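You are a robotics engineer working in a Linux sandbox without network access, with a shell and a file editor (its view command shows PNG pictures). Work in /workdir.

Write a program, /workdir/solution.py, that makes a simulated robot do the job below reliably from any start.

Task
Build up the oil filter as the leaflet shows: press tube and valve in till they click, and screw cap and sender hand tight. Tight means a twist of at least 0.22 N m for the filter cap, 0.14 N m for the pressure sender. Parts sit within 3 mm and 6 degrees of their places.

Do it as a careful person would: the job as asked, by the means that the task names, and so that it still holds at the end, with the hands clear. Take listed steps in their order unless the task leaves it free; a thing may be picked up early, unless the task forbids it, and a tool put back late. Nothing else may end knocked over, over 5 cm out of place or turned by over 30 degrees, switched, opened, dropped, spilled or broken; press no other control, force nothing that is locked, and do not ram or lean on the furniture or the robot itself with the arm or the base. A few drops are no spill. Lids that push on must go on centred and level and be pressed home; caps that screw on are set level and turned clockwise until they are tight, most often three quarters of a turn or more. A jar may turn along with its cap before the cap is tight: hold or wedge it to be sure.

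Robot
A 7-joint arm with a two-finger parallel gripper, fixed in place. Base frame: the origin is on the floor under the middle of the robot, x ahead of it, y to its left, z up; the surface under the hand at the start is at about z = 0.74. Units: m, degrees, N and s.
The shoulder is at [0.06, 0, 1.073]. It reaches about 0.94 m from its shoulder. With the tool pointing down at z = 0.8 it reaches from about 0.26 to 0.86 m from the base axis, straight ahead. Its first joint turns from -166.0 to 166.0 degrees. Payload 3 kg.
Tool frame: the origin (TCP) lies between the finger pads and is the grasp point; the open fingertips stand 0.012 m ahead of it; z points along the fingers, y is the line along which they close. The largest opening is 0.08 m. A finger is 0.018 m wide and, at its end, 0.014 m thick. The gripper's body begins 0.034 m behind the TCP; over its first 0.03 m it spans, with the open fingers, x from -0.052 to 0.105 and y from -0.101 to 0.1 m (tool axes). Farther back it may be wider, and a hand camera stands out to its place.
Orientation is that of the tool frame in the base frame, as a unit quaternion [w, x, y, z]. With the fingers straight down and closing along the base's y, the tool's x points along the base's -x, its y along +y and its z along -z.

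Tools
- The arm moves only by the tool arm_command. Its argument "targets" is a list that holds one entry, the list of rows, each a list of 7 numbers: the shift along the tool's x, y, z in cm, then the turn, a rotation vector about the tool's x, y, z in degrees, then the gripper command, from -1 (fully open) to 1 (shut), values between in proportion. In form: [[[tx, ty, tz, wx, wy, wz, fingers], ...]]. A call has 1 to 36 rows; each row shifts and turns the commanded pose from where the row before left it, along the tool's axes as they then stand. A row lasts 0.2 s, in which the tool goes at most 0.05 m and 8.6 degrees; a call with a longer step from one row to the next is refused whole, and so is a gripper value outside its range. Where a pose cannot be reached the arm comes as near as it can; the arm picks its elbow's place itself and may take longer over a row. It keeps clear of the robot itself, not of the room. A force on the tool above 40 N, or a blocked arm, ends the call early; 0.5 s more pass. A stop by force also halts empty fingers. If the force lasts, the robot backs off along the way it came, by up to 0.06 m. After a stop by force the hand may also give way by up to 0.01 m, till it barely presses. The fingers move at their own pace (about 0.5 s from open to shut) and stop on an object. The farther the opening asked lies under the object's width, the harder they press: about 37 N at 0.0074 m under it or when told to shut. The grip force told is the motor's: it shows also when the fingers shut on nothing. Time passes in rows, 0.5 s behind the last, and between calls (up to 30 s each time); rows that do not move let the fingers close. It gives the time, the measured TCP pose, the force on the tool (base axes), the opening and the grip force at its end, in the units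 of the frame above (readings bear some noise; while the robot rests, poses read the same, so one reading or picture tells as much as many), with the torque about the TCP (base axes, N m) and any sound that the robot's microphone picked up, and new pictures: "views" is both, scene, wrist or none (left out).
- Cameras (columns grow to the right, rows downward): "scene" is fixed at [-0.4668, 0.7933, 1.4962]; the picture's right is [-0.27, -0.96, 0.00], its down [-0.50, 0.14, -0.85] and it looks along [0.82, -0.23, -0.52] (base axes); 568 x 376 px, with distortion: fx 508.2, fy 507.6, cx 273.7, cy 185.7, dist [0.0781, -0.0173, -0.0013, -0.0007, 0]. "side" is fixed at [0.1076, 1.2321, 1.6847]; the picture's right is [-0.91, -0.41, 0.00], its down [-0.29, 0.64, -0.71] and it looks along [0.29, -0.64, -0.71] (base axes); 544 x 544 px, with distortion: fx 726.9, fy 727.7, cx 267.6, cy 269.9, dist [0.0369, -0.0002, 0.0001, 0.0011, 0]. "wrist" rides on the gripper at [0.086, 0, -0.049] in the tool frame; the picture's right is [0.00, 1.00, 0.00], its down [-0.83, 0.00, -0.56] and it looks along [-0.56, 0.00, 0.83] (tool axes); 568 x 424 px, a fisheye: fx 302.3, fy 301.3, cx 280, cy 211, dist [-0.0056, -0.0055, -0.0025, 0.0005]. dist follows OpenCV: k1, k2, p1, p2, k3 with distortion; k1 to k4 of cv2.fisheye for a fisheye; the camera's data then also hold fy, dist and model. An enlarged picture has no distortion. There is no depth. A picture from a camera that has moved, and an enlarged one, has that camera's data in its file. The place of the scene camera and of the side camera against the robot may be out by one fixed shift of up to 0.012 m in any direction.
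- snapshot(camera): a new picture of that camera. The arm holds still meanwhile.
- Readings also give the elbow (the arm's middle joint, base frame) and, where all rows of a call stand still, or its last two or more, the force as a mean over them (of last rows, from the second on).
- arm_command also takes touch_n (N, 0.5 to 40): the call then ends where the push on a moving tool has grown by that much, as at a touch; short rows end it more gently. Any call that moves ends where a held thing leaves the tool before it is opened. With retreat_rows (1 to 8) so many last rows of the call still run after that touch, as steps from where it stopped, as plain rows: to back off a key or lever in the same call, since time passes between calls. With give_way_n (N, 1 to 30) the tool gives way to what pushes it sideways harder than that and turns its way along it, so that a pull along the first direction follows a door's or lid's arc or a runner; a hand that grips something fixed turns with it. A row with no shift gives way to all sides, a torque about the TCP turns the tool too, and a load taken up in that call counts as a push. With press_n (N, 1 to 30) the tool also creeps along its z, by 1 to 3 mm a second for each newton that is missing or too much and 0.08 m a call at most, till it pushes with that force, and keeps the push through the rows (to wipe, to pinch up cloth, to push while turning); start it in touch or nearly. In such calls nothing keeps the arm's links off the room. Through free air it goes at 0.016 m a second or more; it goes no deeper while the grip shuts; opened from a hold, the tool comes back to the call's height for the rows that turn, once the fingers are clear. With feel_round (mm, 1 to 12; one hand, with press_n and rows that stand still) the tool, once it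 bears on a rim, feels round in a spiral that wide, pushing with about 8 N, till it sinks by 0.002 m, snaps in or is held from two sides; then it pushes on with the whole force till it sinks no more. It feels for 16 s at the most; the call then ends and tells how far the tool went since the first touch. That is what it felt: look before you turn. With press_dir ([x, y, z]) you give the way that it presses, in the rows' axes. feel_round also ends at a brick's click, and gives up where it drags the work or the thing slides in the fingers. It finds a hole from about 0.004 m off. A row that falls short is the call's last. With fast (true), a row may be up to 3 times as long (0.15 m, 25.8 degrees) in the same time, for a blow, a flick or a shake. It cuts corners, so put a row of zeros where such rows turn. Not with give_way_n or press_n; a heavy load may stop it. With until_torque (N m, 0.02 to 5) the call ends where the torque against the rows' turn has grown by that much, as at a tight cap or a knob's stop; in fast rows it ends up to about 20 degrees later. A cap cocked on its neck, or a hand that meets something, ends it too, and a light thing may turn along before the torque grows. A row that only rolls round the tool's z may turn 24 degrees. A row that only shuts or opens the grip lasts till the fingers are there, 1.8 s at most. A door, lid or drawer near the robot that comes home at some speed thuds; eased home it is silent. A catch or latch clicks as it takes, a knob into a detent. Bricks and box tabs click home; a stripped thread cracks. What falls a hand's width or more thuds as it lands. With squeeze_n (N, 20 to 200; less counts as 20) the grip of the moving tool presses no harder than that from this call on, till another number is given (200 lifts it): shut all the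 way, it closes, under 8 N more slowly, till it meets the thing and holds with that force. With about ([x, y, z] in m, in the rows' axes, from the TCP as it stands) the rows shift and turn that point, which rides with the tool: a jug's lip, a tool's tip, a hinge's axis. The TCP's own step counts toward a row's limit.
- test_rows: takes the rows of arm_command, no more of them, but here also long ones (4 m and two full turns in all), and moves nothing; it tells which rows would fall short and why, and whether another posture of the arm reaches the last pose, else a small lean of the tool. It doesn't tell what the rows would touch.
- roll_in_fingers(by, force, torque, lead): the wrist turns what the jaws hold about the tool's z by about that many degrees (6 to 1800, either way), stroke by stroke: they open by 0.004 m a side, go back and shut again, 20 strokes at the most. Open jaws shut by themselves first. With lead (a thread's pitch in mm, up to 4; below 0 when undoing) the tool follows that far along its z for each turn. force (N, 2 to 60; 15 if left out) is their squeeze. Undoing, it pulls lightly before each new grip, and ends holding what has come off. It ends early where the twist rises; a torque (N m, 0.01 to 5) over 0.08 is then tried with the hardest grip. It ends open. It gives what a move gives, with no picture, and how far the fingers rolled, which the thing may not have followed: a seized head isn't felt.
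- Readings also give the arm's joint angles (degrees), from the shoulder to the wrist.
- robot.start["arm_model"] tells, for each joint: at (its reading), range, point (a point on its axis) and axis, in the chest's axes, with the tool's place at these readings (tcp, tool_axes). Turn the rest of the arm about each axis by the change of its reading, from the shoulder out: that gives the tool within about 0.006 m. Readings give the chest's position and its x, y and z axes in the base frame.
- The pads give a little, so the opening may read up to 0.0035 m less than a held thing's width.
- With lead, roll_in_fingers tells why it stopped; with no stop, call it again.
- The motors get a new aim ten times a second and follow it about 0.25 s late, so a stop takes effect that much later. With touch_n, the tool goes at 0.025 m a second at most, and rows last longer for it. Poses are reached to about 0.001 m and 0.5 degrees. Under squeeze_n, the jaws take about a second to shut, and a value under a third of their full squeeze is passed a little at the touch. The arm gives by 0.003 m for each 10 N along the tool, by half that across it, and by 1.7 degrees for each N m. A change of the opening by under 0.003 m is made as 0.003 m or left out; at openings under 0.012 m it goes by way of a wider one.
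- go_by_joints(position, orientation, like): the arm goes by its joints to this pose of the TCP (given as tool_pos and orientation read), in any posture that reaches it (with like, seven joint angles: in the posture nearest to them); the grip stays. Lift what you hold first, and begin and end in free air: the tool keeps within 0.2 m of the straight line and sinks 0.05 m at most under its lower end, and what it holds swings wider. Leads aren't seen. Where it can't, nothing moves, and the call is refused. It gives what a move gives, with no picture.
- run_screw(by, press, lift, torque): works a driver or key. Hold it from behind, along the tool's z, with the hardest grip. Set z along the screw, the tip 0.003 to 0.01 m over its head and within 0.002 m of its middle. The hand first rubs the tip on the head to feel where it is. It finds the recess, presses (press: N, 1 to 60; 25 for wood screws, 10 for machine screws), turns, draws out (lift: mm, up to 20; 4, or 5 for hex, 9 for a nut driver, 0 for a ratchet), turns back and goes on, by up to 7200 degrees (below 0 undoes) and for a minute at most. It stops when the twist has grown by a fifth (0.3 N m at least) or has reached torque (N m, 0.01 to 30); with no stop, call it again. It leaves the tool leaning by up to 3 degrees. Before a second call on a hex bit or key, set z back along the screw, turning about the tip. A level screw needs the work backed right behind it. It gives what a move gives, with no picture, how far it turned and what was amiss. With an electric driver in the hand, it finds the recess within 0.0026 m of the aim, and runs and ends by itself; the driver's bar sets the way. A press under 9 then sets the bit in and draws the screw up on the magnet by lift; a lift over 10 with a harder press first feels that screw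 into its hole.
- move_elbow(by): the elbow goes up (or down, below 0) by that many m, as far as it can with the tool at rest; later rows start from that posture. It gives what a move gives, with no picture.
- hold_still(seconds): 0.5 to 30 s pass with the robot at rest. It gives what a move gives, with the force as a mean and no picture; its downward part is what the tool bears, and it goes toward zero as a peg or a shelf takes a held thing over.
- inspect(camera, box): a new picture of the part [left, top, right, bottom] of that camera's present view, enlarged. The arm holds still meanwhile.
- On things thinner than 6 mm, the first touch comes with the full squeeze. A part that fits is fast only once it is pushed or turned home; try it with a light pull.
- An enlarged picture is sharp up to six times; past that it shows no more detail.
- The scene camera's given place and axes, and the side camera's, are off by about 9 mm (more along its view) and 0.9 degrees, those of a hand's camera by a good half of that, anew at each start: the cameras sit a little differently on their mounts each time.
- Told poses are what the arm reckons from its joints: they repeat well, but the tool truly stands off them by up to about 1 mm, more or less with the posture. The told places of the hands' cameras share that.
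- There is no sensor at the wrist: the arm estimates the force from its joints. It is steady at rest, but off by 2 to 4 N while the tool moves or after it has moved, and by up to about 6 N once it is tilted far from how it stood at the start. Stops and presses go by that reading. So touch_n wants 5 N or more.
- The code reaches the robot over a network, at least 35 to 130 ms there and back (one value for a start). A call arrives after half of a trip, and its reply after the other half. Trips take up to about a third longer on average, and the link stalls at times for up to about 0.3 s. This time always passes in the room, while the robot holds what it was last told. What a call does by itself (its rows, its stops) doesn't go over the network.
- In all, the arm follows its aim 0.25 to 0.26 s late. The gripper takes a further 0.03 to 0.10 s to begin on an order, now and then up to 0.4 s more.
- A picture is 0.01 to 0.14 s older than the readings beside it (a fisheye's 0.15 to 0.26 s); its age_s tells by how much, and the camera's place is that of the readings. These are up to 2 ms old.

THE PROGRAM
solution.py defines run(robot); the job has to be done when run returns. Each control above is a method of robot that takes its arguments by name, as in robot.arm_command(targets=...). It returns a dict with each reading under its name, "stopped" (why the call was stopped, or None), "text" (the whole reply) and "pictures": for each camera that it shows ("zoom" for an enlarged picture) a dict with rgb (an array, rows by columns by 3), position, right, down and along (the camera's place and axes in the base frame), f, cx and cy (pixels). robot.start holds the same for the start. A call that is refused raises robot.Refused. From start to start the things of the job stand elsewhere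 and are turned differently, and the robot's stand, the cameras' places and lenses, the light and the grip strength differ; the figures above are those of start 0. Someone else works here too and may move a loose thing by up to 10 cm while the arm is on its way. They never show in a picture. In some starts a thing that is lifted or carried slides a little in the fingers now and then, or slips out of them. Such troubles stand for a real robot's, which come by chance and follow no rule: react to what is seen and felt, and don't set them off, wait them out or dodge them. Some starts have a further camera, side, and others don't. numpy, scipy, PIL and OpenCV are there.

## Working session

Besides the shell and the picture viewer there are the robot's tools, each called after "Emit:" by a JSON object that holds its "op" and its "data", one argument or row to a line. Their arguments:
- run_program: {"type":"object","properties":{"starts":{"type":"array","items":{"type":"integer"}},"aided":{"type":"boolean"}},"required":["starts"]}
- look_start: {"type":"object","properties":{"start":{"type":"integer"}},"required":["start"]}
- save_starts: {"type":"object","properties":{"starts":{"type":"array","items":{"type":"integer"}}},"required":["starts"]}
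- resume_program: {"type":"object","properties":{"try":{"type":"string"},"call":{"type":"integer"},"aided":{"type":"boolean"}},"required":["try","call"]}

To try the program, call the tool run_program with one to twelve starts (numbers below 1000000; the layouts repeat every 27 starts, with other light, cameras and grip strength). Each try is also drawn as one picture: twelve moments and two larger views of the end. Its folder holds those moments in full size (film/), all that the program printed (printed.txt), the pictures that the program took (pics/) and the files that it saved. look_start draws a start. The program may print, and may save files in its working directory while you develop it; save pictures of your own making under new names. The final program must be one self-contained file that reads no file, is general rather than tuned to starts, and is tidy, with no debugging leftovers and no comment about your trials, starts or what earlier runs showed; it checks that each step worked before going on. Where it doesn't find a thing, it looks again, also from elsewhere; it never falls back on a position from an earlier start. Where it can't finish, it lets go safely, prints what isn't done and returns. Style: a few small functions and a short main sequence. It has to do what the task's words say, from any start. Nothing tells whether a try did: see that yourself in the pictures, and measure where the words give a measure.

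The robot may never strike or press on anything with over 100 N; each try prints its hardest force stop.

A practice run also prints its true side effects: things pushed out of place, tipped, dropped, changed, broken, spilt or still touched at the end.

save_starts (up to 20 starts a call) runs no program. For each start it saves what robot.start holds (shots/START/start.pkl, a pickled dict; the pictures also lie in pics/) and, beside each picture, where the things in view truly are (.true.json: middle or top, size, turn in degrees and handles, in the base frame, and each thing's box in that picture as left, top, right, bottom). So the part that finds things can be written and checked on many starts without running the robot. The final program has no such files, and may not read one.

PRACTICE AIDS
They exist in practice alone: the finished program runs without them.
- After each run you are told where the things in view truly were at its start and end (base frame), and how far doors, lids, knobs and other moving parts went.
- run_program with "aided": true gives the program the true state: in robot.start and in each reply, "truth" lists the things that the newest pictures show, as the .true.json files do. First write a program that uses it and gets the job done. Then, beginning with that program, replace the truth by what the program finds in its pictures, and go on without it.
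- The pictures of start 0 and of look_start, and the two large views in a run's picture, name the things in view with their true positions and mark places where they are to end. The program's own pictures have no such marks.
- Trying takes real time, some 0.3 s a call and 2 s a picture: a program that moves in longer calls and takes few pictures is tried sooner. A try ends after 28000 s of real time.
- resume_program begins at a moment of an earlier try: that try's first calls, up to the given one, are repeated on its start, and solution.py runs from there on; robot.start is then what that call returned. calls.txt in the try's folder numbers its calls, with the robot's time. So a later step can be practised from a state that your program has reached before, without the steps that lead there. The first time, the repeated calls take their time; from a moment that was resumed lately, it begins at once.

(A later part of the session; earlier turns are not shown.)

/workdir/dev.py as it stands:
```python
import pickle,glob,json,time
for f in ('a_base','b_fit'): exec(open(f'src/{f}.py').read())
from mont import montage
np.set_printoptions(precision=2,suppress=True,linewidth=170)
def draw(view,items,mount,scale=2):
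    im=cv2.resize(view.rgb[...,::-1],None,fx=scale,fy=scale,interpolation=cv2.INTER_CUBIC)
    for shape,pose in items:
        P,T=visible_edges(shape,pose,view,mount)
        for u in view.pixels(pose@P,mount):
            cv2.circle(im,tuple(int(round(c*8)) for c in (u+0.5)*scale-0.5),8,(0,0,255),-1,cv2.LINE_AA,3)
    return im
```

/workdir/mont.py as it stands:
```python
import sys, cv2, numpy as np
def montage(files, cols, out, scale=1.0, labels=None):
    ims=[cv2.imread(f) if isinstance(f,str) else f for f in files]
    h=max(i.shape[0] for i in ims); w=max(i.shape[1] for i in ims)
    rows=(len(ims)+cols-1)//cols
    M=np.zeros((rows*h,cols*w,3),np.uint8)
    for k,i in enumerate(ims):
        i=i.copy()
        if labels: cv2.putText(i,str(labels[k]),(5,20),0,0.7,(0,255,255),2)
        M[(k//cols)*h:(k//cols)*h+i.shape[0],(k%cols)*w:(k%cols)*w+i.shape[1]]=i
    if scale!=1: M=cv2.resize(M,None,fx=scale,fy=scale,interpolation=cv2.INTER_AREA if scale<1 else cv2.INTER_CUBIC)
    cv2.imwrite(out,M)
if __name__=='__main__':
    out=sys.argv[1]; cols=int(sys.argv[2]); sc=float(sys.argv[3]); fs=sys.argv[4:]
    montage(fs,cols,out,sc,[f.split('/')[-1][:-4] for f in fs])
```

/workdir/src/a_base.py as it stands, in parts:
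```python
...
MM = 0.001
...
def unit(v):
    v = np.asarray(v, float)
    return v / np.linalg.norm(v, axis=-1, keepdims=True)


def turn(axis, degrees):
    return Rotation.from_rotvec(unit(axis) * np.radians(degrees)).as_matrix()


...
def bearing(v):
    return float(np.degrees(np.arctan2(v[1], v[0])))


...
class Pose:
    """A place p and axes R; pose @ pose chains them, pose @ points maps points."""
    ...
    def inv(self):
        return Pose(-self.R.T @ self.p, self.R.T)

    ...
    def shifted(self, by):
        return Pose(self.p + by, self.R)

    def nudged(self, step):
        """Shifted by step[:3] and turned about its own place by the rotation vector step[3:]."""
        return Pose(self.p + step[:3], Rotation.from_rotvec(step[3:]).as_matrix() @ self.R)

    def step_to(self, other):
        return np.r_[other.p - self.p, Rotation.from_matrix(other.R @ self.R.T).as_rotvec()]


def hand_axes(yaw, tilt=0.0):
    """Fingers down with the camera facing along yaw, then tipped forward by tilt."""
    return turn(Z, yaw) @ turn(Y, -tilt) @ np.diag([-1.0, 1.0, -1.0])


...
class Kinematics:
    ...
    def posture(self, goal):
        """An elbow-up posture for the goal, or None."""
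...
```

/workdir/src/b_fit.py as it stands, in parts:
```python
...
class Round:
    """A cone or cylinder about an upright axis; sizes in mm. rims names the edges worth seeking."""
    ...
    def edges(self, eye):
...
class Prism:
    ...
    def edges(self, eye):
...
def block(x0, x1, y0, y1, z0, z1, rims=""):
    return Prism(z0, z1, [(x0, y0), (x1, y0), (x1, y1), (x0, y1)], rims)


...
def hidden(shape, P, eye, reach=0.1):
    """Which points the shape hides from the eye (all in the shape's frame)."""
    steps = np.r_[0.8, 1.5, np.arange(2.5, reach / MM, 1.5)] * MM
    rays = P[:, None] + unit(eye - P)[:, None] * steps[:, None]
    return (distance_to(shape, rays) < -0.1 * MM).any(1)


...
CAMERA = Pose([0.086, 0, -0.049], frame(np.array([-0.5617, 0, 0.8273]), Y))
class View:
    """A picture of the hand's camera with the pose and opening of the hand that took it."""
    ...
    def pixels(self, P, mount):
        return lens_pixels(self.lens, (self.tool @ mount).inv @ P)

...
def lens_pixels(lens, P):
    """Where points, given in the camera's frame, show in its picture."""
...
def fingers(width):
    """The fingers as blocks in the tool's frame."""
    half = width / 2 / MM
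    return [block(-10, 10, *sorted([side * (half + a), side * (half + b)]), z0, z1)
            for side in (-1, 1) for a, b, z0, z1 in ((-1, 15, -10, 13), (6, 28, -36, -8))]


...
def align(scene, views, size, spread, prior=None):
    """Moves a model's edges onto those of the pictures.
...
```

View /workdir/v/a.png

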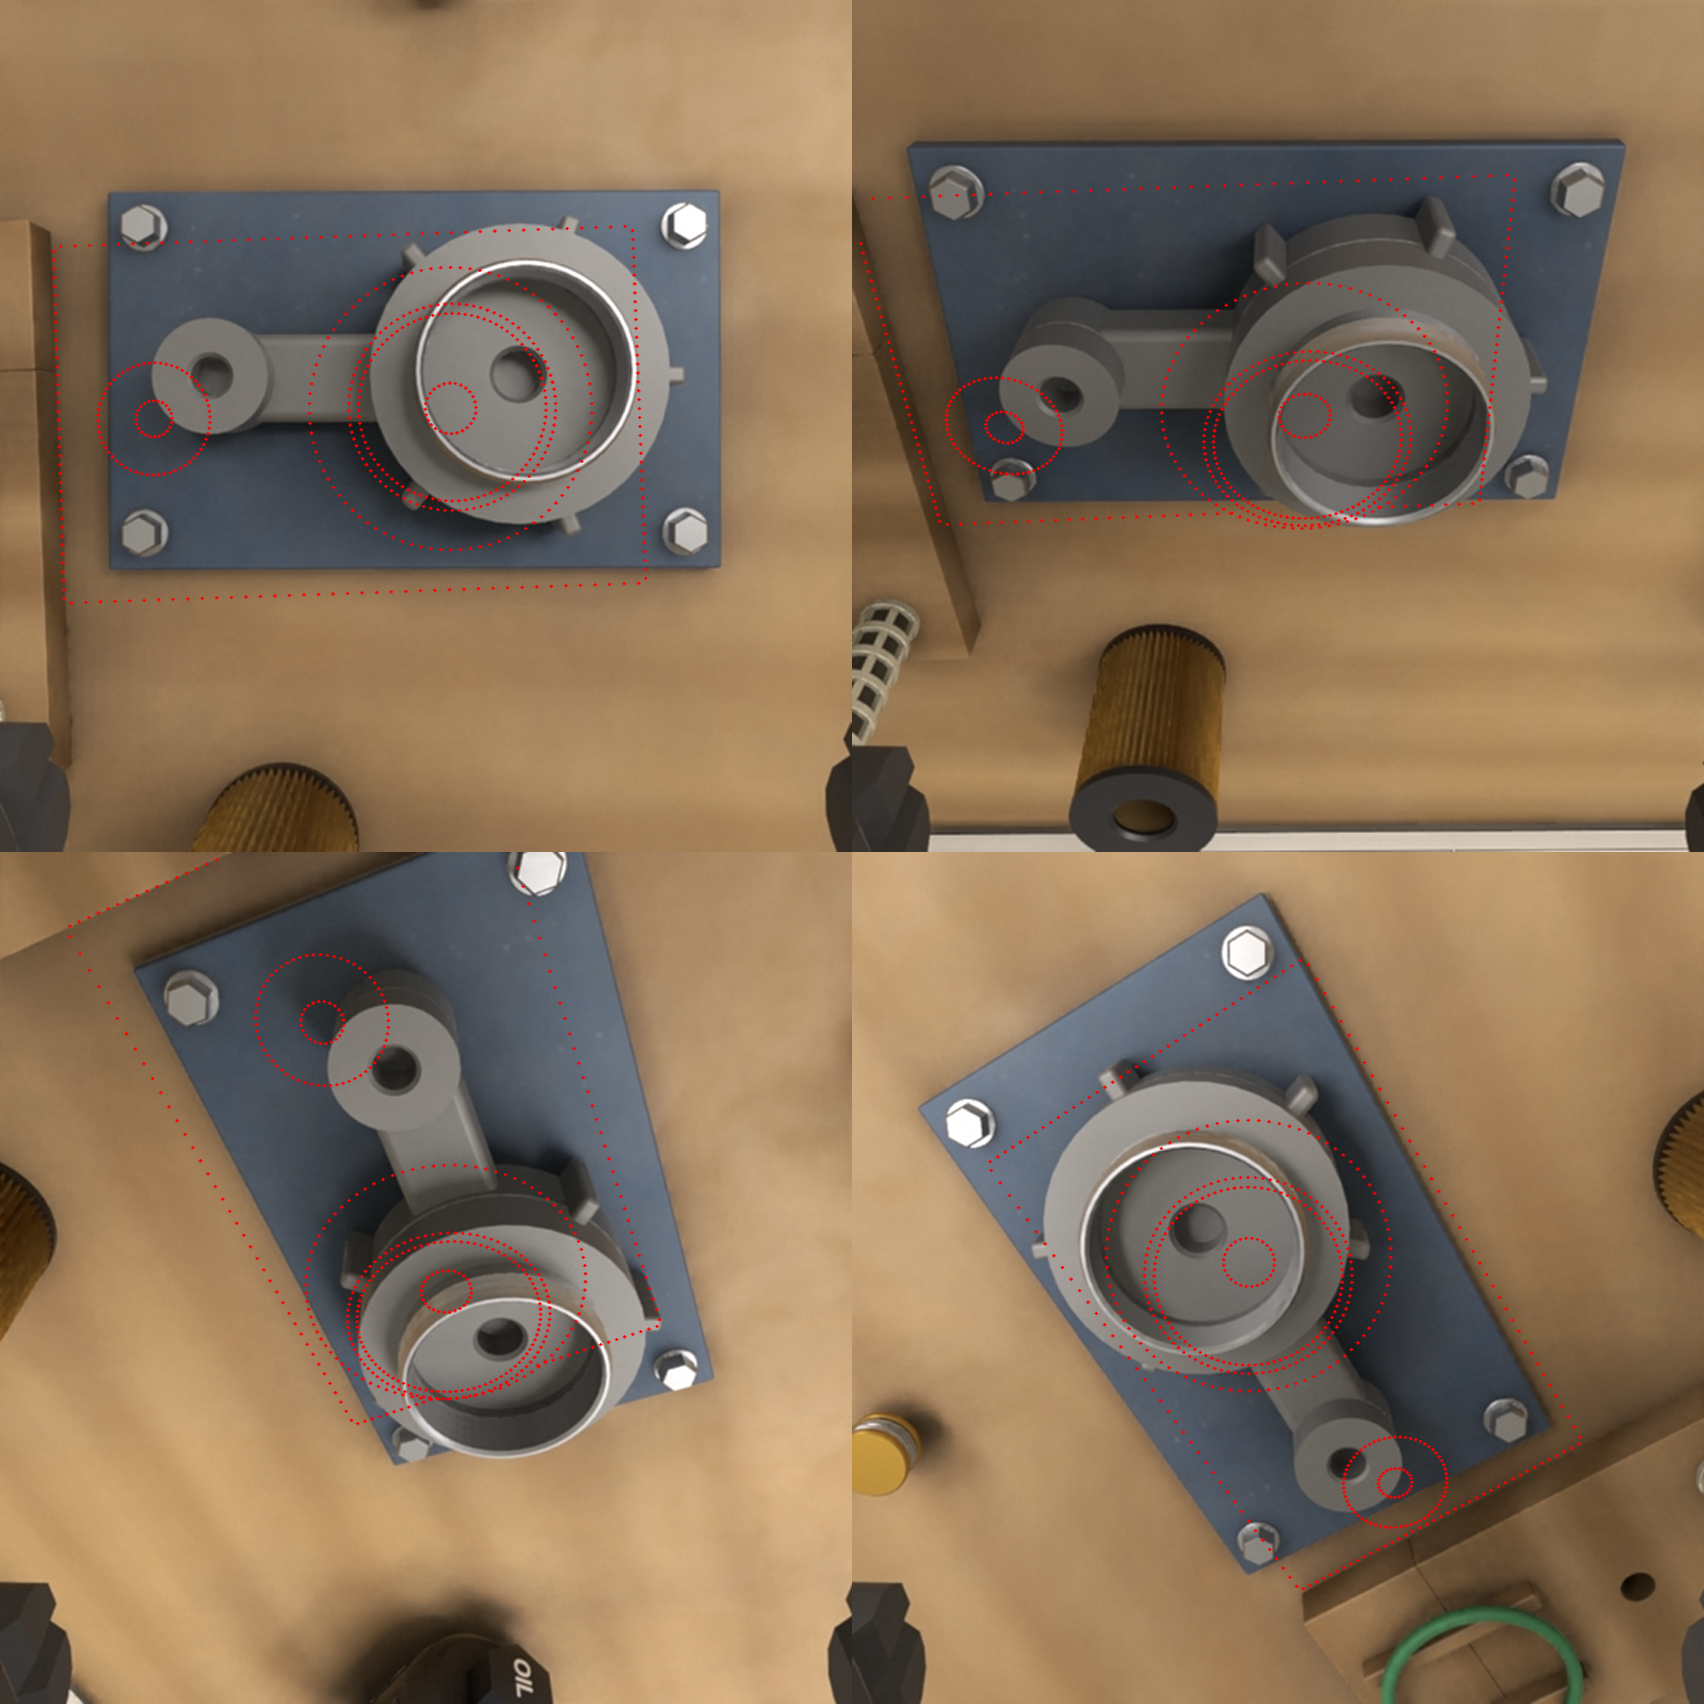

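```bash
cd /workdir; cat >> dev.py <<'E'
def backproject(view,uv,z,mount=CAMERA):
    c=view.tool@mount; L=view.lens
    d=c.R@np.array([(uv[0]-L['cx'])/L['f'],(uv[1]-L['cy'])/L['f'],1]); return c.p+d*(z-c.p[2])/d[2]
class DimTrack(Track):
    def __init__(self,scene,x,view,spread):
        shape,pose,mount=scene(x); eye=pose.inv@(view.tool@mount).p
        def pts(sh): return [np.vstack(c) for c in zip(*[e for p in sh for e in p.edges(eye)])]
        P,T=pts(shape); spots=view.pixels(pose@P,mount)
        keep=((spots>4)&(spots<np.array(view.rgb.shape[1::-1])-5)).all(1)
        for b,pl in ((shape,pose),(fingers(view.width),view.tool)):
            keep[keep]=~hidden(b,pl.inv@(pose@P[keep]),pl.inv@(view.tool@mount).p)
        n0=len(P);P,T=P[keep],T[keep]; self.spots=spots[keep]; self.slopes=np.zeros((len(P),len(x)))
        if not len(P): return
        normals=unit(view.pixels(pose@(P+1e-4*T),mount)-self.spots)[:,::-1]*[1,-1]
        for k,dx in enumerate(np.eye(len(x))*1e-3):
            for sg in (1,-1):
                s2,p2,m2=scene(x+sg*dx); P2=pts(s2)[0]
                if len(P2)==n0: break
            self.slopes[:,k]=sg*((view.pixels(p2@P2[keep],m2)-self.spots)*normals).sum(1)*1e3
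        self.sigma=max(1.0,spread*view.lens['f']/np.linalg.norm((view.tool@mount).p-pose.p))
        reach=int(3*self.sigma+3); self.offsets=np.arange(-reach,reach+1)
        contrast=view.contrast(self.spots,normals,reach); peaks=ndimage.maximum_filter1d(contrast,5,axis=1)
        self.strength=(contrast/(peaks+1e-6))**6*peaks**2/(peaks**2+0.04**2)
def align_dims(scene,views,n,spread):
    global Track
    old=Track; Track=DimTrack
    try: return align(scene,views,n,spread)
    finally: Track=old
E
cat > g1.py <<'E'
exec(open('dev.py').read())
D=pickle.load(open('runs/005_start0/geo.pkl','rb'))
V=[View(d['cam'],d['p'],d['w']) for d in D if d['tag']=='housing']
V=[V[i] for i in (0,1,2,3,4,5,7,8)]
c=backproject(V[0],(518/1.5,373/1.5),0.776); b=backproject(V[0],(212/1.5,375/1.5),0.776); print(c*1000,b*1000,np.linalg.norm(b-c))
d0=np.array([-59,120,55,36,40,51,28,25.5,82,36,15.5,5.5,36,7.])
def build(d):
    return [block(d[0],d[1],-d[2],d[2],0,6,'1'),Round(6,d[3],d[4],rims='1',bore=20.),Round(d[3],d[5],d[6],bore=d[7],rims='1b'),Round(6,d[9],d[10],at=(d[8],0),bore=d[11],rims='1b'),Round(20,d[12],21,bore=d[13],rims='b')]
p0=Pose([*c[:2],0.74],turn(Z,bearing(b-c)))
def scene(x):
    return build(d0+x[10:]*3),p0.nudged(np.r_[x[:3]*0.01,0,0,x[3]*0.1]),CAMERA.nudged(np.r_[x[4:7]*0.005,x[7:10]*0.01])
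t=time.time(); x,s=align_dims(scene,V,24,0.003); print(x,s,time.time()-t); print(d0+x[10:]*3)
sh,po,mo=scene(x); print(po.p*1000,bearing(po.R[:,0]),CAMERA.step_to(mo)*1000)
pickle.dump((po.p,po.R,mo.p,mo.R),open('cal0.pkl','wb'))
montage([draw(v,[(sh,po)],mo,1.5) for v in (V[0],V[1],V[2],V[6])],2,'v/a.png')
E
python3 g1.py
```

```text
[438.44 491.75 776.  ] [495.23 435.86 776.  ] 0.07967631956919519
[ 0.29 -0.06 -0.04  0.02 -0.88 -0.78  0.37 -0.34  0.49 -0.74 -0.83 -1.7  -0.15  1.3  -0.71  0.44 -1.02 -0.19 -0.77 -0.76 -0.16 -0.11 -0.7  -0.14] 0.9626585251291686 1.7959568500518799
[-61.5  114.91  54.56  39.9   37.88  52.31  24.94  24.94  79.68  33.72  15.01   5.18  33.89   6.57]
[441.39 491.12 739.55] -44.437016052363326 [-4.38 -3.92  1.86 -3.41  4.92 -7.43]
```

View /workdir/v/a.png

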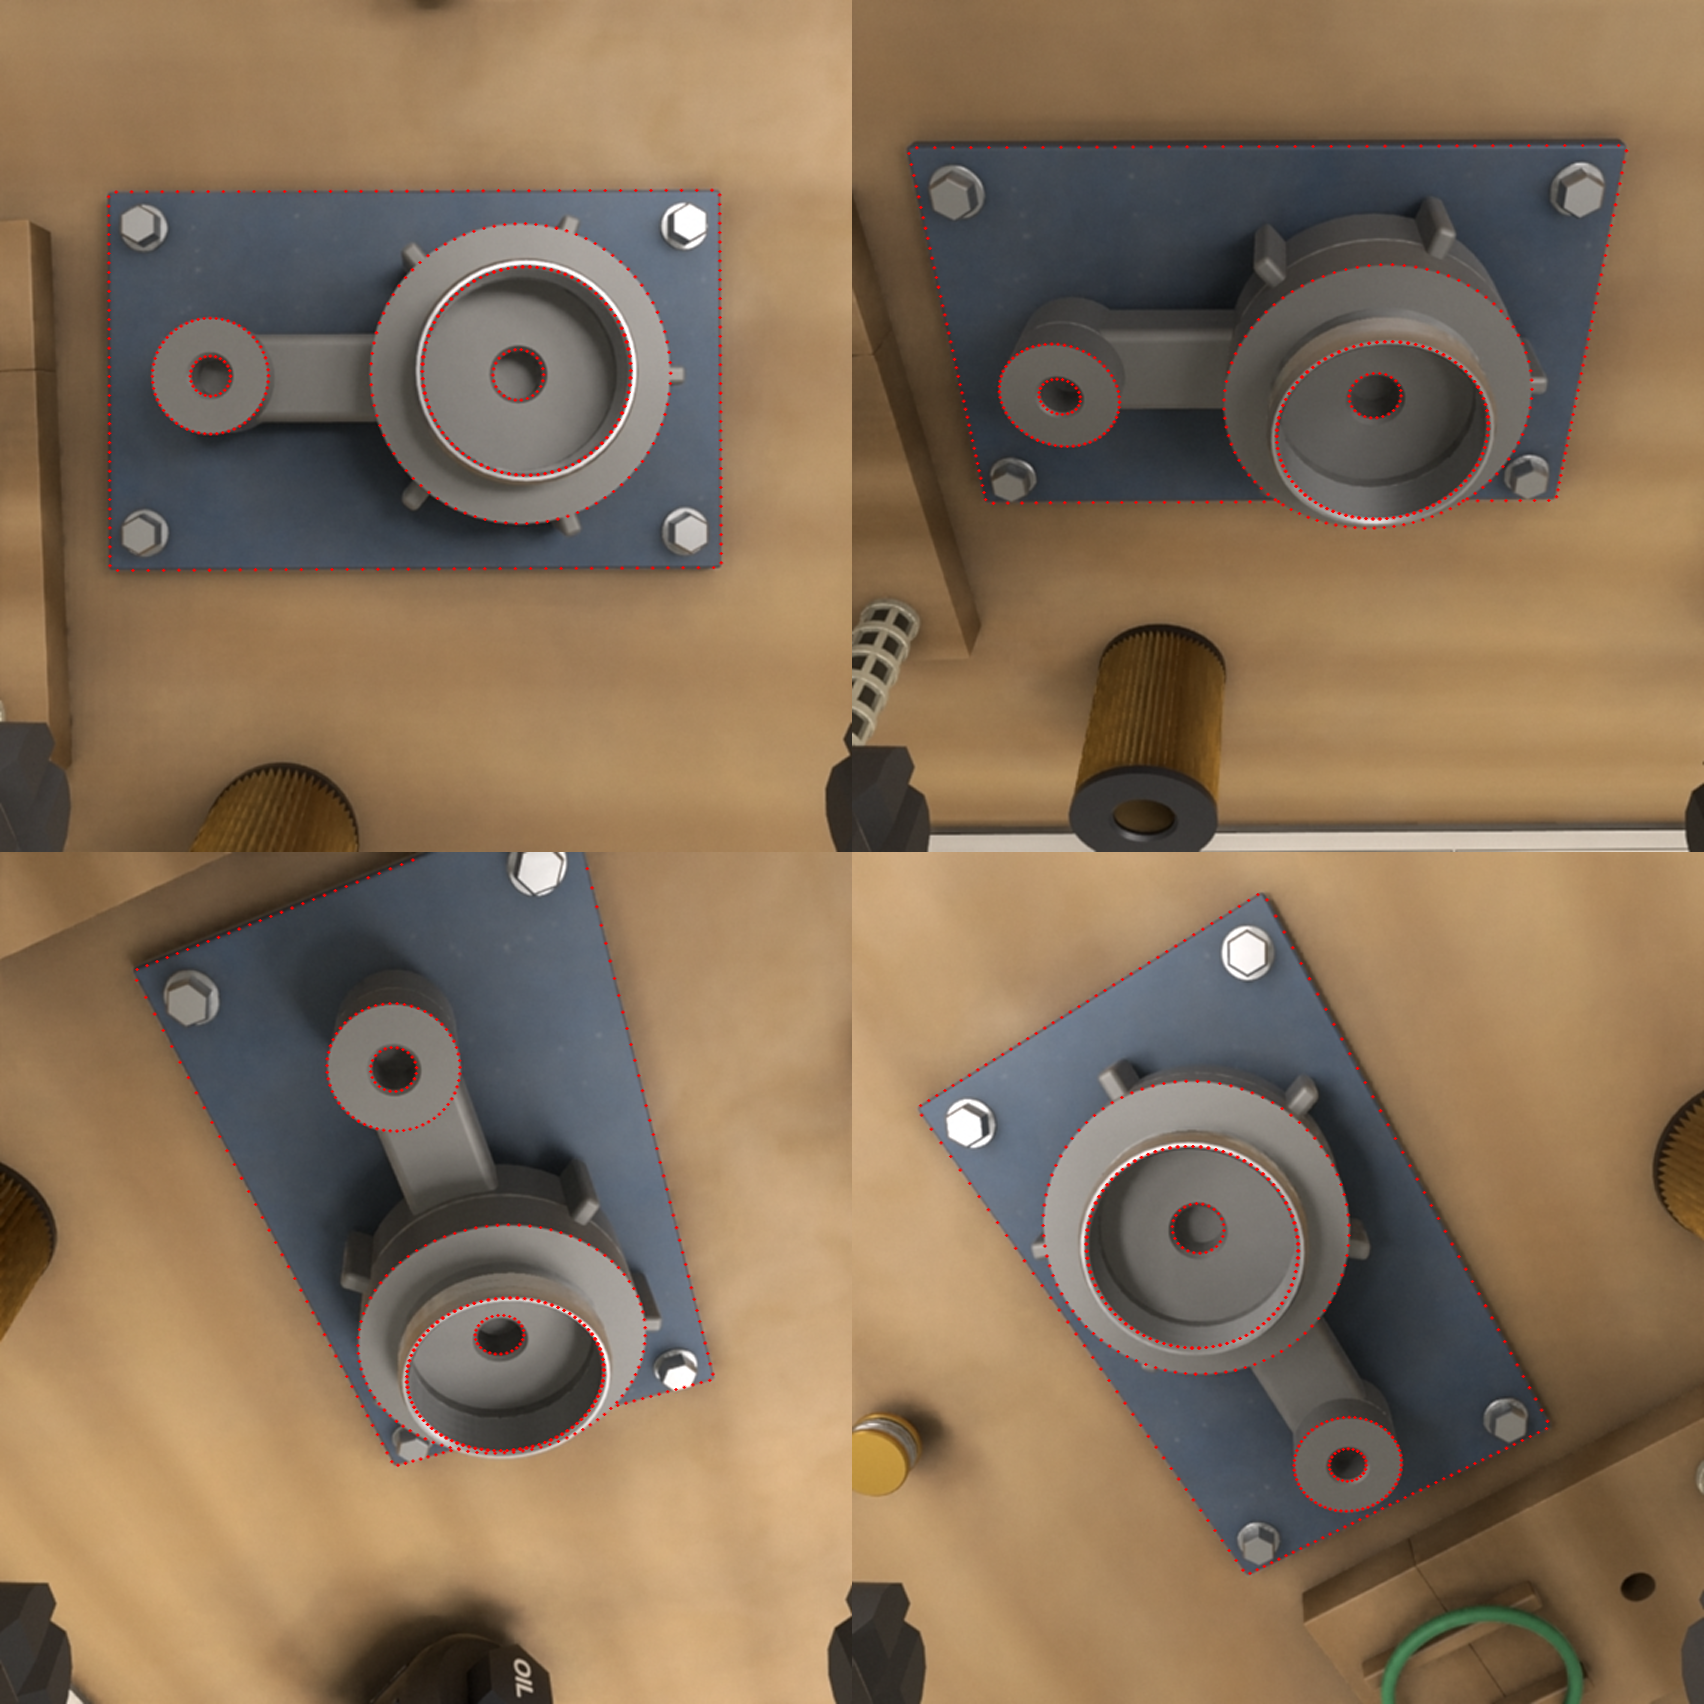

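```bash
cd /workdir; cat > src/c_arm.py <<'E'


# ---------------------------------------------------------------- the arm

OPEN = 0.08


class Arm:
    def __init__(self, robot):
        self.robot, self.kin = robot, Kinematics(robot.start)
        self.mount, self.opening = CAMERA, OPEN
        self.lens = robot.start["pictures"]["wrist"]
        self.note(robot.start)

    def note(self, reply):
        w, x, y, z = reply["orientation"]
        self.pose = Pose(reply["tool_pos"], Rotation.from_quat([x, y, z, w]).as_matrix())
        self.q, self.width = np.radians(reply["joint angles"]), reply["width"]
        self.force, self.torque = np.array(reply["force"]), np.array(reply["wrist_torque"])
        self.stopped, self.text = reply["stopped"], reply["text"]

    def send(self, steps, **options):
        """Runs steps (shift in m and turn in radians, in the tool's axes) till they end or are stopped."""
        fingers_at = float(np.clip(1 - 2 * self.opening / OPEN, -1, 1))
        rows = [[*(step * np.r_[[100] * 3, [180 / np.pi] * 3]).tolist(), fingers_at] for step in steps]
        for i in range(0, len(rows), 36):
            self.note(self.robot.arm_command(targets=[rows[i:i + 36]], **options))
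            if self.stopped:
                break

    def line(self, goal, pace=0.03, spin=7.0, rest=0, **options):
        """Moves the tool straight to the goal, by at most pace (m) and spin (degrees) a row."""
        whole = self.pose.step_to(goal)
        count = int(max(np.linalg.norm(whole[:3]) / pace, np.degrees(np.linalg.norm(whole[3:])) / spin)) + 1
        steps = [(whole.reshape(2, 3) @ self.pose.nudged(whole * k / count).R).ravel() / count for k in range(count)]
        self.send(steps + [np.zeros(6)] * rest, **options)

    def swing(self, goal, q):
        """Moves by the joints to the goal, in the posture q."""
        x, y, z, w = Rotation.from_matrix(goal.R).as_quat().tolist()
        self.note(self.robot.go_by_joints(position=goal.p.tolist(), orientation=[w, x, y, z],
                                          like=np.degrees(q).tolist()))

    def grip(self, opening, squeeze=200):
        self.opening = opening
        self.send([np.zeros(6)] * 3, squeeze_n=squeeze)

    def look(self, at=None, radius=None):
        """A picture of the hand's camera: all that it sees, or enlarged round a point."""
        if at is None:
            return View(self.robot.snapshot(camera="wrist")["pictures"]["wrist"], self.pose.p, self.width)
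        seen = (self.pose @ self.mount).inv @ at
        middle = lens_pixels(self.lens, seen)
        half = self.lens["f"] * np.arctan2(radius, np.linalg.norm(seen))
        size = np.array(self.lens["rgb"].shape[1::-1])
        box = np.r_[np.clip(middle - half, 0, size - 20), np.clip(middle + half, 20, size)]
        reply = self.robot.inspect(camera="wrist", box=box.round().astype(int).tolist())
        return View(reply["pictures"]["zoom"], self.pose.p, self.width)
E
cat > exp_common.py <<'E'
import pickle
np.set_printoptions(precision=4,suppress=True,linewidth=170)
LOG=[]
def keep(tag,v):
    LOG.append(dict(tag=tag,cam=v.lens,p=v.tool.p,w=v.width)); pickle.dump(LOG,open('log.pkl','wb')); return v
def say(a,tag):
    extra=[l for l in a.text.split('\n') if not l.startswith(('t:','tool_pos','orient','force:','wrist_t','width','grasp_f','joint','elbow','chest'))]
    t=[l for l in a.text.split('\n') if l.startswith(('t:','grasp_f'))]
    print(tag,t,'p',a.pose.p,'F',a.force,'T',a.torque,'w',a.width,'|',a.stopped,extra)
def go(a,goal):
    q=a.kin.posture(goal); a.swing(goal,q)
def side(a,P,half,cam='side'):
    c=a.robot.start['pictures'][cam] if 'pictures' in a.robot.start and cam in a.robot.start['pictures'] else SIDE[cam]
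    C=Pose(c['position'],np.column_stack([c['right'],c['down'],c['along']])); s=C.inv@np.array(P)
    u,v=s[:2]/s[2]*c['f']+[c['cx'],c['cy']]; h=half*c['f']/s[2]
    a.robot.inspect(camera=cam,box=[int(u-h),int(v-h),int(u+h),int(v+h)])
SIDE={'scene':{"position": [-0.4668, 0.7933, 1.4962], "right": [-0.2709, -0.9626, 0.0], "down": [-0.5038, 0.1418, -0.8521], "along": [0.8203, -0.2308, -0.5233], "f": 508.2, "cx": 273.7, "cy": 185.7},'side':{"position": [0.1076, 1.2321, 1.6847], "right": [-0.9105, -0.4135, 0.0], "down": [-0.2924, 0.6439, -0.707], "along": [0.2924, -0.6438, -0.7072], "f": 726.9, "cx": 267.6, "cy": 269.9}}
H0=Pose([0.44139,0.49112,0.73955],turn(Z,-44.44))
M0=CAMERA.nudged(np.array([-4.38,-3.92,1.86,-3.41,4.92,-7.43])*MM)
def viewpose(target,dist,yaw,pitch):
    R=hand_axes(yaw,55.8-pitch); c=Pose((0,0,0),R)@CAMERA
    return Pose(np.array(target)-c.z*dist-c.p,R)
E
cat > t1.py <<'E'
def run(robot):
    a=Arm(robot); a.mount=M0
    for tag,P,h,yaws in (('board',[0.592,0.392,0.77],0.10,((35,90),(35,45),(105,56),(-35,56))),('valve',[0.365,0.392,0.751],0.025,((45,80),(45,40),(130,30))),
                    ('sender',[0.635,0.239,0.751],0.04,((20,85),(20,45),(100,45))),('cap',[0.366,0.674,0.773],0.07,((60,80),(60,45),(-10,45),(150,50))),('element',[0.585,0.54,0.771],0.05,((40,80),(40,45),(110,45)))):
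        for yaw,pitch in yaws:
            go(a,viewpose(P,0.25,yaw,pitch)); say(a,tag); keep(tag,a.look(np.array(P),h))
    R=hand_axes(40)
    T=np.array([0.615,0.452,0.82])
    go(a,Pose(T+0.06*Z,R)); say(a,'over'); keep('tube',a.look(T-0.03*Z,0.05))
    a.grip(0.04); a.line(Pose(T-0.008*Z,R),0.015); say(a,'at')
    a.grip(0); say(a,'grip'); keep('tube_grip',a.look(T-0.03*Z,0.05))
    a.line(Pose(T+0.07*Z,R),0.01); say(a,'lift'); keep('tube_held',a.look(a.pose.p-0.03*Z,0.05))
    a.line(Pose(H0.p+(0.034+0.066+0.03)*Z,R)); say(a,'over housing')
    a.line(Pose(H0.p+(0.034+0.066+0.004)*Z,R),0.01); say(a,'near'); keep('tube_over',a.look(a.pose.p-0.06*Z,0.03))
    a.line(Pose(H0.p+(0.034+0.05)*Z,R),0.002,touch_n=6); say(a,'touch')
    for n in (8,12,16,20,25,30):
        a.send([np.zeros(6)]*5,press_n=n); say(a,'press %d'%n)
        if 'click' in a.text: break
    a.send([np.zeros(6)]*3); say(a,'still')
    a.line(a.pose.shifted(0.002*Z),0.002); say(a,'up2')
    a.line(a.pose.shifted(0.002*Z),0.002); say(a,'up2')
    a.grip(0.04); say(a,'open')
    a.line(a.pose.shifted(0.06*Z)); say(a,'up'); keep('tube_in',a.look(H0.p+0.07*Z,0.06))
E
cat > mk.sh <<'E'
cat src/a_base.py src/b_fit.py src/c_arm.py exp_common.py t1.py > solution.py
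E
sh mk.sh
```

```text
(no output)
```

Emit:
{"op": "run_program", "data": {
  "starts": [0],
  "aided": true
}}

```text
start 0: the program crashed; ended at 0 s after 0 calls; force stops 0; side effects: none; picture: runs/006_start0/film.png
truly, at the start (base frame, m): filter element middle [0.585, 0.54, 0.771], turned 90.0 degrees; sealing ring middle [0.565, 0.363, 0.766], turned -43.0 degrees; centre tube middle [0.615, 0.452, 0.783], turned -43.0 degrees; bypass valve middle [0.365, 0.392, 0.751], turned -59.0 degrees; filter cap middle [0.366, 0.674, 0.773], turned -95.0 degrees; pressure sender middle [0.635, 0.239, 0.751], turned -2.0 degrees; slim relay middle [0.159, 0.716, 0.763], turned -45.0 degrees; cube relay middle [0.122, 0.753, 0.763], turned -45.0 degrees; cube relay middle [0.199, 0.756, 0.763], turned -45.0 degrees
truly, at the end (base frame, m): filter element middle [0.585, 0.54, 0.771], turned 90.0 degrees; sealing ring middle [0.565, 0.363, 0.766], turned -43.0 degrees; centre tube middle [0.615, 0.452, 0.783], turned -43.0 degrees; bypass valve middle [0.365, 0.392, 0.751], turned -59.0 degrees; filter cap middle [0.366, 0.674, 0.773], turned -95.0 degrees; pressure sender middle [0.635, 0.239, 0.751], turned -2.0 degrees; slim relay middle [0.159, 0.716, 0.763], turned -45.0 degrees; cube relay middle [0.122, 0.753, 0.763], turned -45.0 degrees; cube relay middle [0.199, 0.756, 0.763], turned -45.0 degrees
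AttributeError: 'NoneType' object has no attribute 'degrees'

The above exception was the direct cause of the following exception:

Traceback (most recent call last):
  File "solution.py", line 424, in run
    go(a,viewpose(P,0.25,yaw,pitch)); say(a,tag); keep(tag,a.look(np.array(P),h))
    ~~^^^^^^^^^^^^^^^^^^^^^^^^^^^^^^
  File "solution.py", line 407, in go
    q=a.kin.posture(goal); a.swing(goal,q)
                           ~~~~~~~^^^^^^^^
  File "solution.py", line 380, in swing
    like=np.degrees(q).tolist()))
         ~~~~~~~~~~^^^
TypeError: loop of ufunc does not support argument 0 of type NoneType which has no callable degrees method
```

```bash
cd /workdir; sed -i 's/((35,90),(35,45)/((35,70),(35,45)/; s/((20,85),(20,45)/((20,70),(20,45)/; s/((60,80),(60,45)/((60,65),(60,45)/; s/((40,80),(40,45)/((40,60),(40,45)/' t1.py
sed -i 's/            go(a,viewpose(P,0.25,yaw,pitch)); say/            if a.kin.posture(viewpose(P,0.25,yaw,pitch)) is None: print("skip",tag,yaw,pitch); continue\n            go(a,viewpose(P,0.25,yaw,pitch)); say/' t1.py; sh mk.sh
```

```text
(no output)
```

Emit:
{"op": "run_program", "data": {
  "starts": [0],
  "aided": true
}}

```text
start 0: the program ran to its end; ended at 80 s after 58 calls; force stops 0; side effects: filter tube is still touched; picture: runs/007_start0/film.png
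truly, at the start (base frame, m): filter element middle [0.585, 0.54, 0.771], turned 90.0 degrees; sealing ring middle [0.565, 0.363, 0.766], turned -43.0 degrees; centre tube middle [0.615, 0.452, 0.783], turned -43.0 degrees; bypass valve middle [0.365, 0.392, 0.751], turned -59.0 degrees; filter cap middle [0.366, 0.674, 0.773], turned -95.0 degrees; pressure sender middle [0.635, 0.239, 0.751], turned -2.0 degrees; slim relay middle [0.159, 0.716, 0.763], turned -45.0 degrees; cube relay middle [0.122, 0.753, 0.763], turned -45.0 degrees; cube relay middle [0.199, 0.756, 0.763], turned -45.0 degrees
truly, at the end (base frame, m): filter element middle [0.585, 0.54, 0.771], turned 90.0 degrees; sealing ring middle [0.565, 0.363, 0.766], turned -43.0 degrees; centre tube middle [0.447, 0.483, 0.853], turned -43.0 degrees; bypass valve middle [0.365, 0.392, 0.751], turned -59.0 degrees; filter cap middle [0.366, 0.674, 0.773], turned -95.0 degrees; pressure sender middle [0.635, 0.239, 0.751], turned -2.0 degrees; parts board middle [0.592, 0.392, 0.752], turned -43.0 degrees; leaflet middle [0.685, 0.706, 0.873], turned -45.0 degrees; cube relay middle [0.199, 0.756, 0.763], turned -45.0 degrees; slim relay middle [0.159, 0.716, 0.763], turned -45.0 degrees; fuse puller middle [0.238, 0.795, 0.765], turned -45.0 degrees; relay carrier middle [0.18, 0.774, 0.748], turned -45.0 degrees; slim relay middle [0.162, 0.793, 0.763], turned -45.0 degrees; cube relay middle [0.122, 0.753, 0.763], turned -45.0 degrees; cube relay middle [0.202, 0.832, 0.763], turned -45.0 degrees
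.017 | None ['mean force: [1.63, 0.28, 0.1]']
lift ['t: 59.7', 'grasp_force: 37.1'] p [0.6144 0.4517 0.8896] F [ 2.4  0.9 -1.2] T [-0.21  0.26 -0.13] w 0.017 | None []
over housing ['t: 61.5', 'grasp_force: 36.8'] p [0.442  0.4908 0.8693] F [ 2.  -0.5  0.3] T [-0.01  0.19 -0.07] w 0.017 | None []
near ['t: 62.7', 'grasp_force: 36.9'] p [0.4414 0.4916 0.8437] F [ 0.2 -0.6  1.3] T [-0.01  0.02 -0.02] w 0.017 | None []
touch ['t: 64.2', 'grasp_force: 36.8'] p [0.4415 0.4919 0.8407] F [ 1.5 -0.8  1.2] T [-0.08  0.11 -0.09] w 0.017 | stopped in row 4: the force on the tool changed by as much as was asked; the commanded pose now lies on the row's line, as far along as the tool got ["stopped in row 4: the force on the tool changed by as much as was asked; the commanded pose now lies on the row's line, as far along as the tool got"]
press 8 ['t: 65.7', 'grasp_force: 36.9'] p [0.4415 0.4917 0.8343] F [ 0.6 -1.8  5.7] T [-0.06 -0.02 -0.1 ] w 0.017 | None ['mean force: [1.58, -0.77, 3.17]']
press 12 ['t: 67.3', 'grasp_force: 37.2'] p [0.4415 0.4919 0.8342] F [ 1.7 -2.2 11.1] T [-0.06  0.01 -0.07] w 0.017 | None ['mean force: [0.65, -2.46, 10.67]']
press 16 ['t: 68.8', 'grasp_force: 36.9'] p [0.4415 0.492  0.8342] F [ 1.4 -3.2 14.9] T [-0.11  0.06 -0.08] w 0.017 | None ['mean force: [0.66, -3.06, 15.06]']
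press 20 ['t: 70.4', 'grasp_force: 36.8'] p [0.4418 0.4921 0.8341] F [-0.4 -5.1 20.9] T [-0.2   0.12 -0.08] w 0.017 | None ['mean force: [-0.51, -4.43, 19.51]']
press 25 ['t: 71.9', 'grasp_force: 36.8'] p [0.4419 0.4922 0.8341] F [-1.2 -6.2 24.8] T [-0.26  0.16 -0.08] w 0.017 | None ['mean force: [-1.06, -6.1, 24.16]']
press 30 ['t: 73.5', 'grasp_force: 37.3'] p [0.4423 0.492  0.8332] F [-2.8 -8.2 30.8] T [-0.27  0.32 -0.07] w 0.017 | None ['mean force: [-2.33, -7.85, 29.15]', 'heard: snap']
still ['t: 74.6', 'grasp_force: 36.7'] p [0.4424 0.4921 0.8332] F [-2.7 -8.  30.8] T [-0.28  0.31 -0.06] w 0.017 | None ['mean force: [-2.69, -8.12, 30.85]']
up2 ['t: 75.6', 'grasp_force: 37.1'] p [0.4424 0.4921 0.8332] F [-1.7 -6.4 26.9] T [-0.2   0.23 -0.08] w 0.017 | None []
up2 ['t: 76.5', 'grasp_force: 37.1'] p [0.4424 0.4921 0.8332] F [-0.9 -5.6 23.3] T [-0.15  0.2  -0.07] w 0.017 | None []
open ['t: 78.7', 'grasp_force: 0.1'] p [0.436  0.4993 0.8329] F [-7.7 14.7 -1.3] T [-0.19  0.13 -0.17] w 0.0378 | None ['mean force: [-4.23, 9.58, -0.38]']
up ['t: 79.9', 'grasp_force: 0.1'] p [0.4406 0.4916 0.8827] F [ 1.5 -0.7 -1.3] T [ 0.08  0.11 -0.02] w 0.0402 | None ['heard: pop']
```

```bash
cd /workdir; cat runs/007_start0/printed.txt | cut -c1-330; tail -30 runs/007_start0/calls.txt
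```

```text
board ['t: 2.6', 'grasp_force: 0.0'] p [0.5806 0.3838 0.9362] F [ 2.3  0.8 -0.2] T [-0.16  0.15 -0.03] w 0.0799 | None []
board ['t: 4.6', 'grasp_force: 0.0'] p [0.5241 0.344  0.9146] F [3.  0.5 0.9] T [-0.18  0.25  0.02] w 0.0799 | None []
board ['t: 7.2', 'grasp_force: 0.1'] p [0.6059 0.3398 0.9278] F [ 2.3 -1.   0. ] T [-0.02  0.13 -0.17] w 0.0799 | None []
board ['t: 11.5', 'grasp_force: 0.1'] p [0.5485 0.4228 0.9285] F [ 1.  -0.1 -0.4] T [-0.12  0.04 -0.22] w 0.0799 | None []
valve ['t: 14.0', 'grasp_force: 0.1'] p [0.3759 0.4025 0.9172] F [ 1.2  0.5 -0.1] T [-0.07  0.18 -0.11] w 0.0799 | None []
valve ['t: 16.3', 'grasp_force: 0.0'] p [0.2976 0.3245 0.8879] F [ 0.  -0.2 -1.5] T [-0.06 -0.05 -0.13] w 0.0799 | None []
valve ['t: 20.7', 'grasp_force: 0.1'] p [0.44  0.302 0.87 ] F [ 1.9  0.4 -1.1] T [-0.01  0.12 -0.05] w 0.0799 | None []
sender ['t: 24.6', 'grasp_force: 0.1'] p [0.6218 0.2344 0.9175] F [ 1.3  0.3 -1.9] T [-0.13  0.09 -0.14] w 0.0799 | None []
sender ['t: 26.5', 'grasp_force: 0.1'] p [0.5571 0.2108 0.896 ] F [ 2.2  0.4 -0.5] T [-0.04  0.22 -0.22] w 0.0799 | None []
sender ['t: 29.8', 'grasp_force: 0.0'] p [0.6492 0.1577 0.8959] F [ 2.  -0.1 -0.8] T [-0.01  0.05 -0.04] w 0.0799 | None []
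cap ['t: 33.0', 'grasp_force: 0.1'] p [0.3514 0.6498 0.9374] F [ 1.3 -0.4 -1.2] T [-0.04  0.06 -0.23] w 0.0799 | None []
cap ['t: 35.0', 'grasp_force: 0.0'] p [0.3244 0.602  0.918 ] F [ 0.8  0.4 -0.3] T [-0.11  0.04 -0.01] w 0.0799 | None []
cap ['t: 37.7', 'grasp_force: 0.1'] p [0.2836 0.6883 0.9179] F [ 2.4 -0.6  0.3] T [-0.05  0.2  -0.04] w 0.0799 | None []
cap ['t: 42.8', 'grasp_force: 0.0'] p [0.4269 0.6386 0.9239] F [ 1.7 -1.4  0.4] T [ 0.06  0.04 -0.07] w 0.0799 | None []
element ['t: 45.9', 'grasp_force: 0.1'] p [0.5523 0.5128 0.9321] F [ 0.3 -1.   0.7] T [-0.05  0.   -0.12] w 0.0799 | None []
element ['t: 47.5', 'grasp_force: 0.1'] p [0.5209 0.4864 0.9163] F [ 1.   0.5 -0.9] T [-0.14  0.15 -0.08] w 0.0799 | None []
element ['t: 50.4', 'grasp_force: 0.0'] p [0.6137 0.4615 0.916 ] F [ 1.2 -0.4 -1.1] T [-0.07  0.07 -0.05] w 0.0799 | None []
over ['t: 53.1', 'grasp_force: 0.0'] p [0.6152 0.452  0.8795] F [ 0.8 -0.8  0.3] T [ 0.   -0.06 -0.05] w 0.0799 | None []
at ['t: 56.1', 'grasp_force: 0.0'] p [0.6153 0.452  0.8119] F [ 1.8  0.3 -0.5] T [-0.06  0.25  0.1 ] w 0.04 | None []
grip ['t: 57.4', 'grasp_force: 37.3'] p [0.6151 0.4521 0.813 ] F [1.6 0.3 0.8] T [-0.06  0.22  0.02] w 0.017 | None ['mean force: [1.63, 0.28, 0.1]']
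lift ['t: 59.7', 'grasp_force: 37.1'] p [0.6144 0.4517 0.8896] F [ 2.4  0.9 -1.2] T [-0.21  0.26 -0.13] w 0.017 | None []
over housing ['t: 61.5', 'grasp_force: 36.8'] p [0.442  0.4908 0.8693] F [ 2.  -0.5  0.3] T [-0.01  0.19 -0.07] w 0.017 | None []
near ['t: 62.7', 'grasp_force: 36.9'] p [0.4414 0.4916 0.8437] F [ 0.2 -0.6  1.3] T [-0.01  0.02 -0.02] w 0.017 | None []
touch ['t: 64.2', 'grasp_force: 36.8'] p [0.4415 0.4919 0.8407] F [ 1.5 -0.8  1.2] T [-0.08  0.11 -0.09] w 0.017 | stopped in row 4: the force on the tool changed by as much as was asked; the commanded pose now lies on the row's line, as far along as the tool got ["stopped in row 4: the force on the tool changed by as much as wa
press 8 ['t: 65.7', 'grasp_force: 36.9'] p [0.4415 0.4917 0.8343] F [ 0.6 -1.8  5.7] T [-0.06 -0.02 -0.1 ] w 0.017 | None ['mean force: [1.58, -0.77, 3.17]']
press 12 ['t: 67.3', 'grasp_force: 37.2'] p [0.4415 0.4919 0.8342] F [ 1.7 -2.2 11.1] T [-0.06  0.01 -0.07] w 0.017 | None ['mean force: [0.65, -2.46, 10.67]']
press 16 ['t: 68.8', 'grasp_force: 36.9'] p [0.4415 0.492  0.8342] F [ 1.4 -3.2 14.9] T [-0.11  0.06 -0.08] w 0.017 | None ['mean force: [0.66, -3.06, 15.06]']
press 20 ['t: 70.4', 'grasp_force: 36.8'] p [0.4418 0.4921 0.8341] F [-0.4 -5.1 20.9] T [-0.2   0.12 -0.08] w 0.017 | None ['mean force: [-0.51, -4.43, 19.51]']
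press 25 ['t: 71.9', 'grasp_force: 36.8'] p [0.4419 0.4922 0.8341] F [-1.2 -6.2 24.8] T [-0.26  0.16 -0.08] w 0.017 | None ['mean force: [-1.06, -6.1, 24.16]']
press 30 ['t: 73.5', 'grasp_force: 37.3'] p [0.4423 0.492  0.8332] F [-2.8 -8.2 30.8] T [-0.27  0.32 -0.07] w 0.017 | None ['mean force: [-2.33, -7.85, 29.15]', 'heard: snap']
still ['t: 74.6', 'grasp_force: 36.7'] p [0.4424 0.4921 0.8332] F [-2.7 -8.  30.8] T [-0.28  0.31 -0.06] w 0.017 | None ['mean force: [-2.69, -8.12, 30.85]']
up2 ['t: 75.6', 'grasp_force: 37.1'] p [0.4424 0.4921 0.8332] F [-1.7 -6.4 26.9] T [-0.2   0.23 -0.08] w 0.017 | None []
up2 ['t: 76.5', 'grasp_force: 37.1'] p [0.4424 0.4921 0.8332] F [-0.9 -5.6 23.3] T [-0.15  0.2  -0.07] w 0.017 | None []
open ['t: 78.7', 'grasp_force: 0.1'] p [0.436  0.4993 0.8329] F [-7.7 14.7 -1.3] T [-0.19  0.13 -0.17] w 0.0378 | None ['mean force: [-4.23, 9.58, -0.38]']
up ['t: 79.9', 'grasp_force: 0.1'] p [0.4406 0.4916 0.8827] F [ 1.5 -0.7 -1.3] T [ 0.08  0.11 -0.02] w 0.0402 | None ['heard: pop']
29 45.9 s go_by_joints
30 46.0 s inspect
31 47.5 s go_by_joints
32 47.6 s inspect
33 50.4 s go_by_joints
34 50.5 s inspect
35 53.1 s go_by_joints
36 53.1 s inspect
37 54.5 s arm_command
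38 56.1 s arm_command
39 57.4 s arm_command
40 57.5 s inspect
41 59.7 s arm_command
42 59.7 s inspect
43 61.5 s arm_command
44 62.7 s arm_command
45 62.7 s inspect
46 64.2 s arm_command
47 65.7 s arm_command
48 67.3 s arm_command
49 68.8 s arm_command
50 70.4 s arm_command
51 71.9 s arm_command
52 73.5 s arm_command
53 74.6 s arm_command
54 75.6 s arm_command
55 76.5 s arm_command
56 78.7 s arm_command
57 79.9 s arm_command
58 79.9 s inspect
```

```bash
cd /workdir; cat >> dev.py <<'E'
def load(run,name='log.pkl'):
    D=pickle.load(open(glob.glob(f'runs/{run:03d}_*')[0]+'/'+name,'rb'))
    return [(d['tag'],View(d['cam'],d['p'],d['w'])) for d in D]
def show(L,cols=3,sc=1,out='v/a.png'):
    montage([v.rgb[::-1,::-1,::-1].copy() for t,v in L],cols,out,sc,[t for t,v in L])
H0=Pose([0.44139,0.49112,0.73955],turn(Z,-44.44))
M0=CAMERA.nudged(np.array([-4.38,-3.92,1.86,-3.41,4.92,-7.43])*MM)
E
python3 -c "
exec(open('dev.py').read())
L=load(7); show([l for l in L if l[0].startswith('tube')],3,0.9)"
```

```text
(no output)
```

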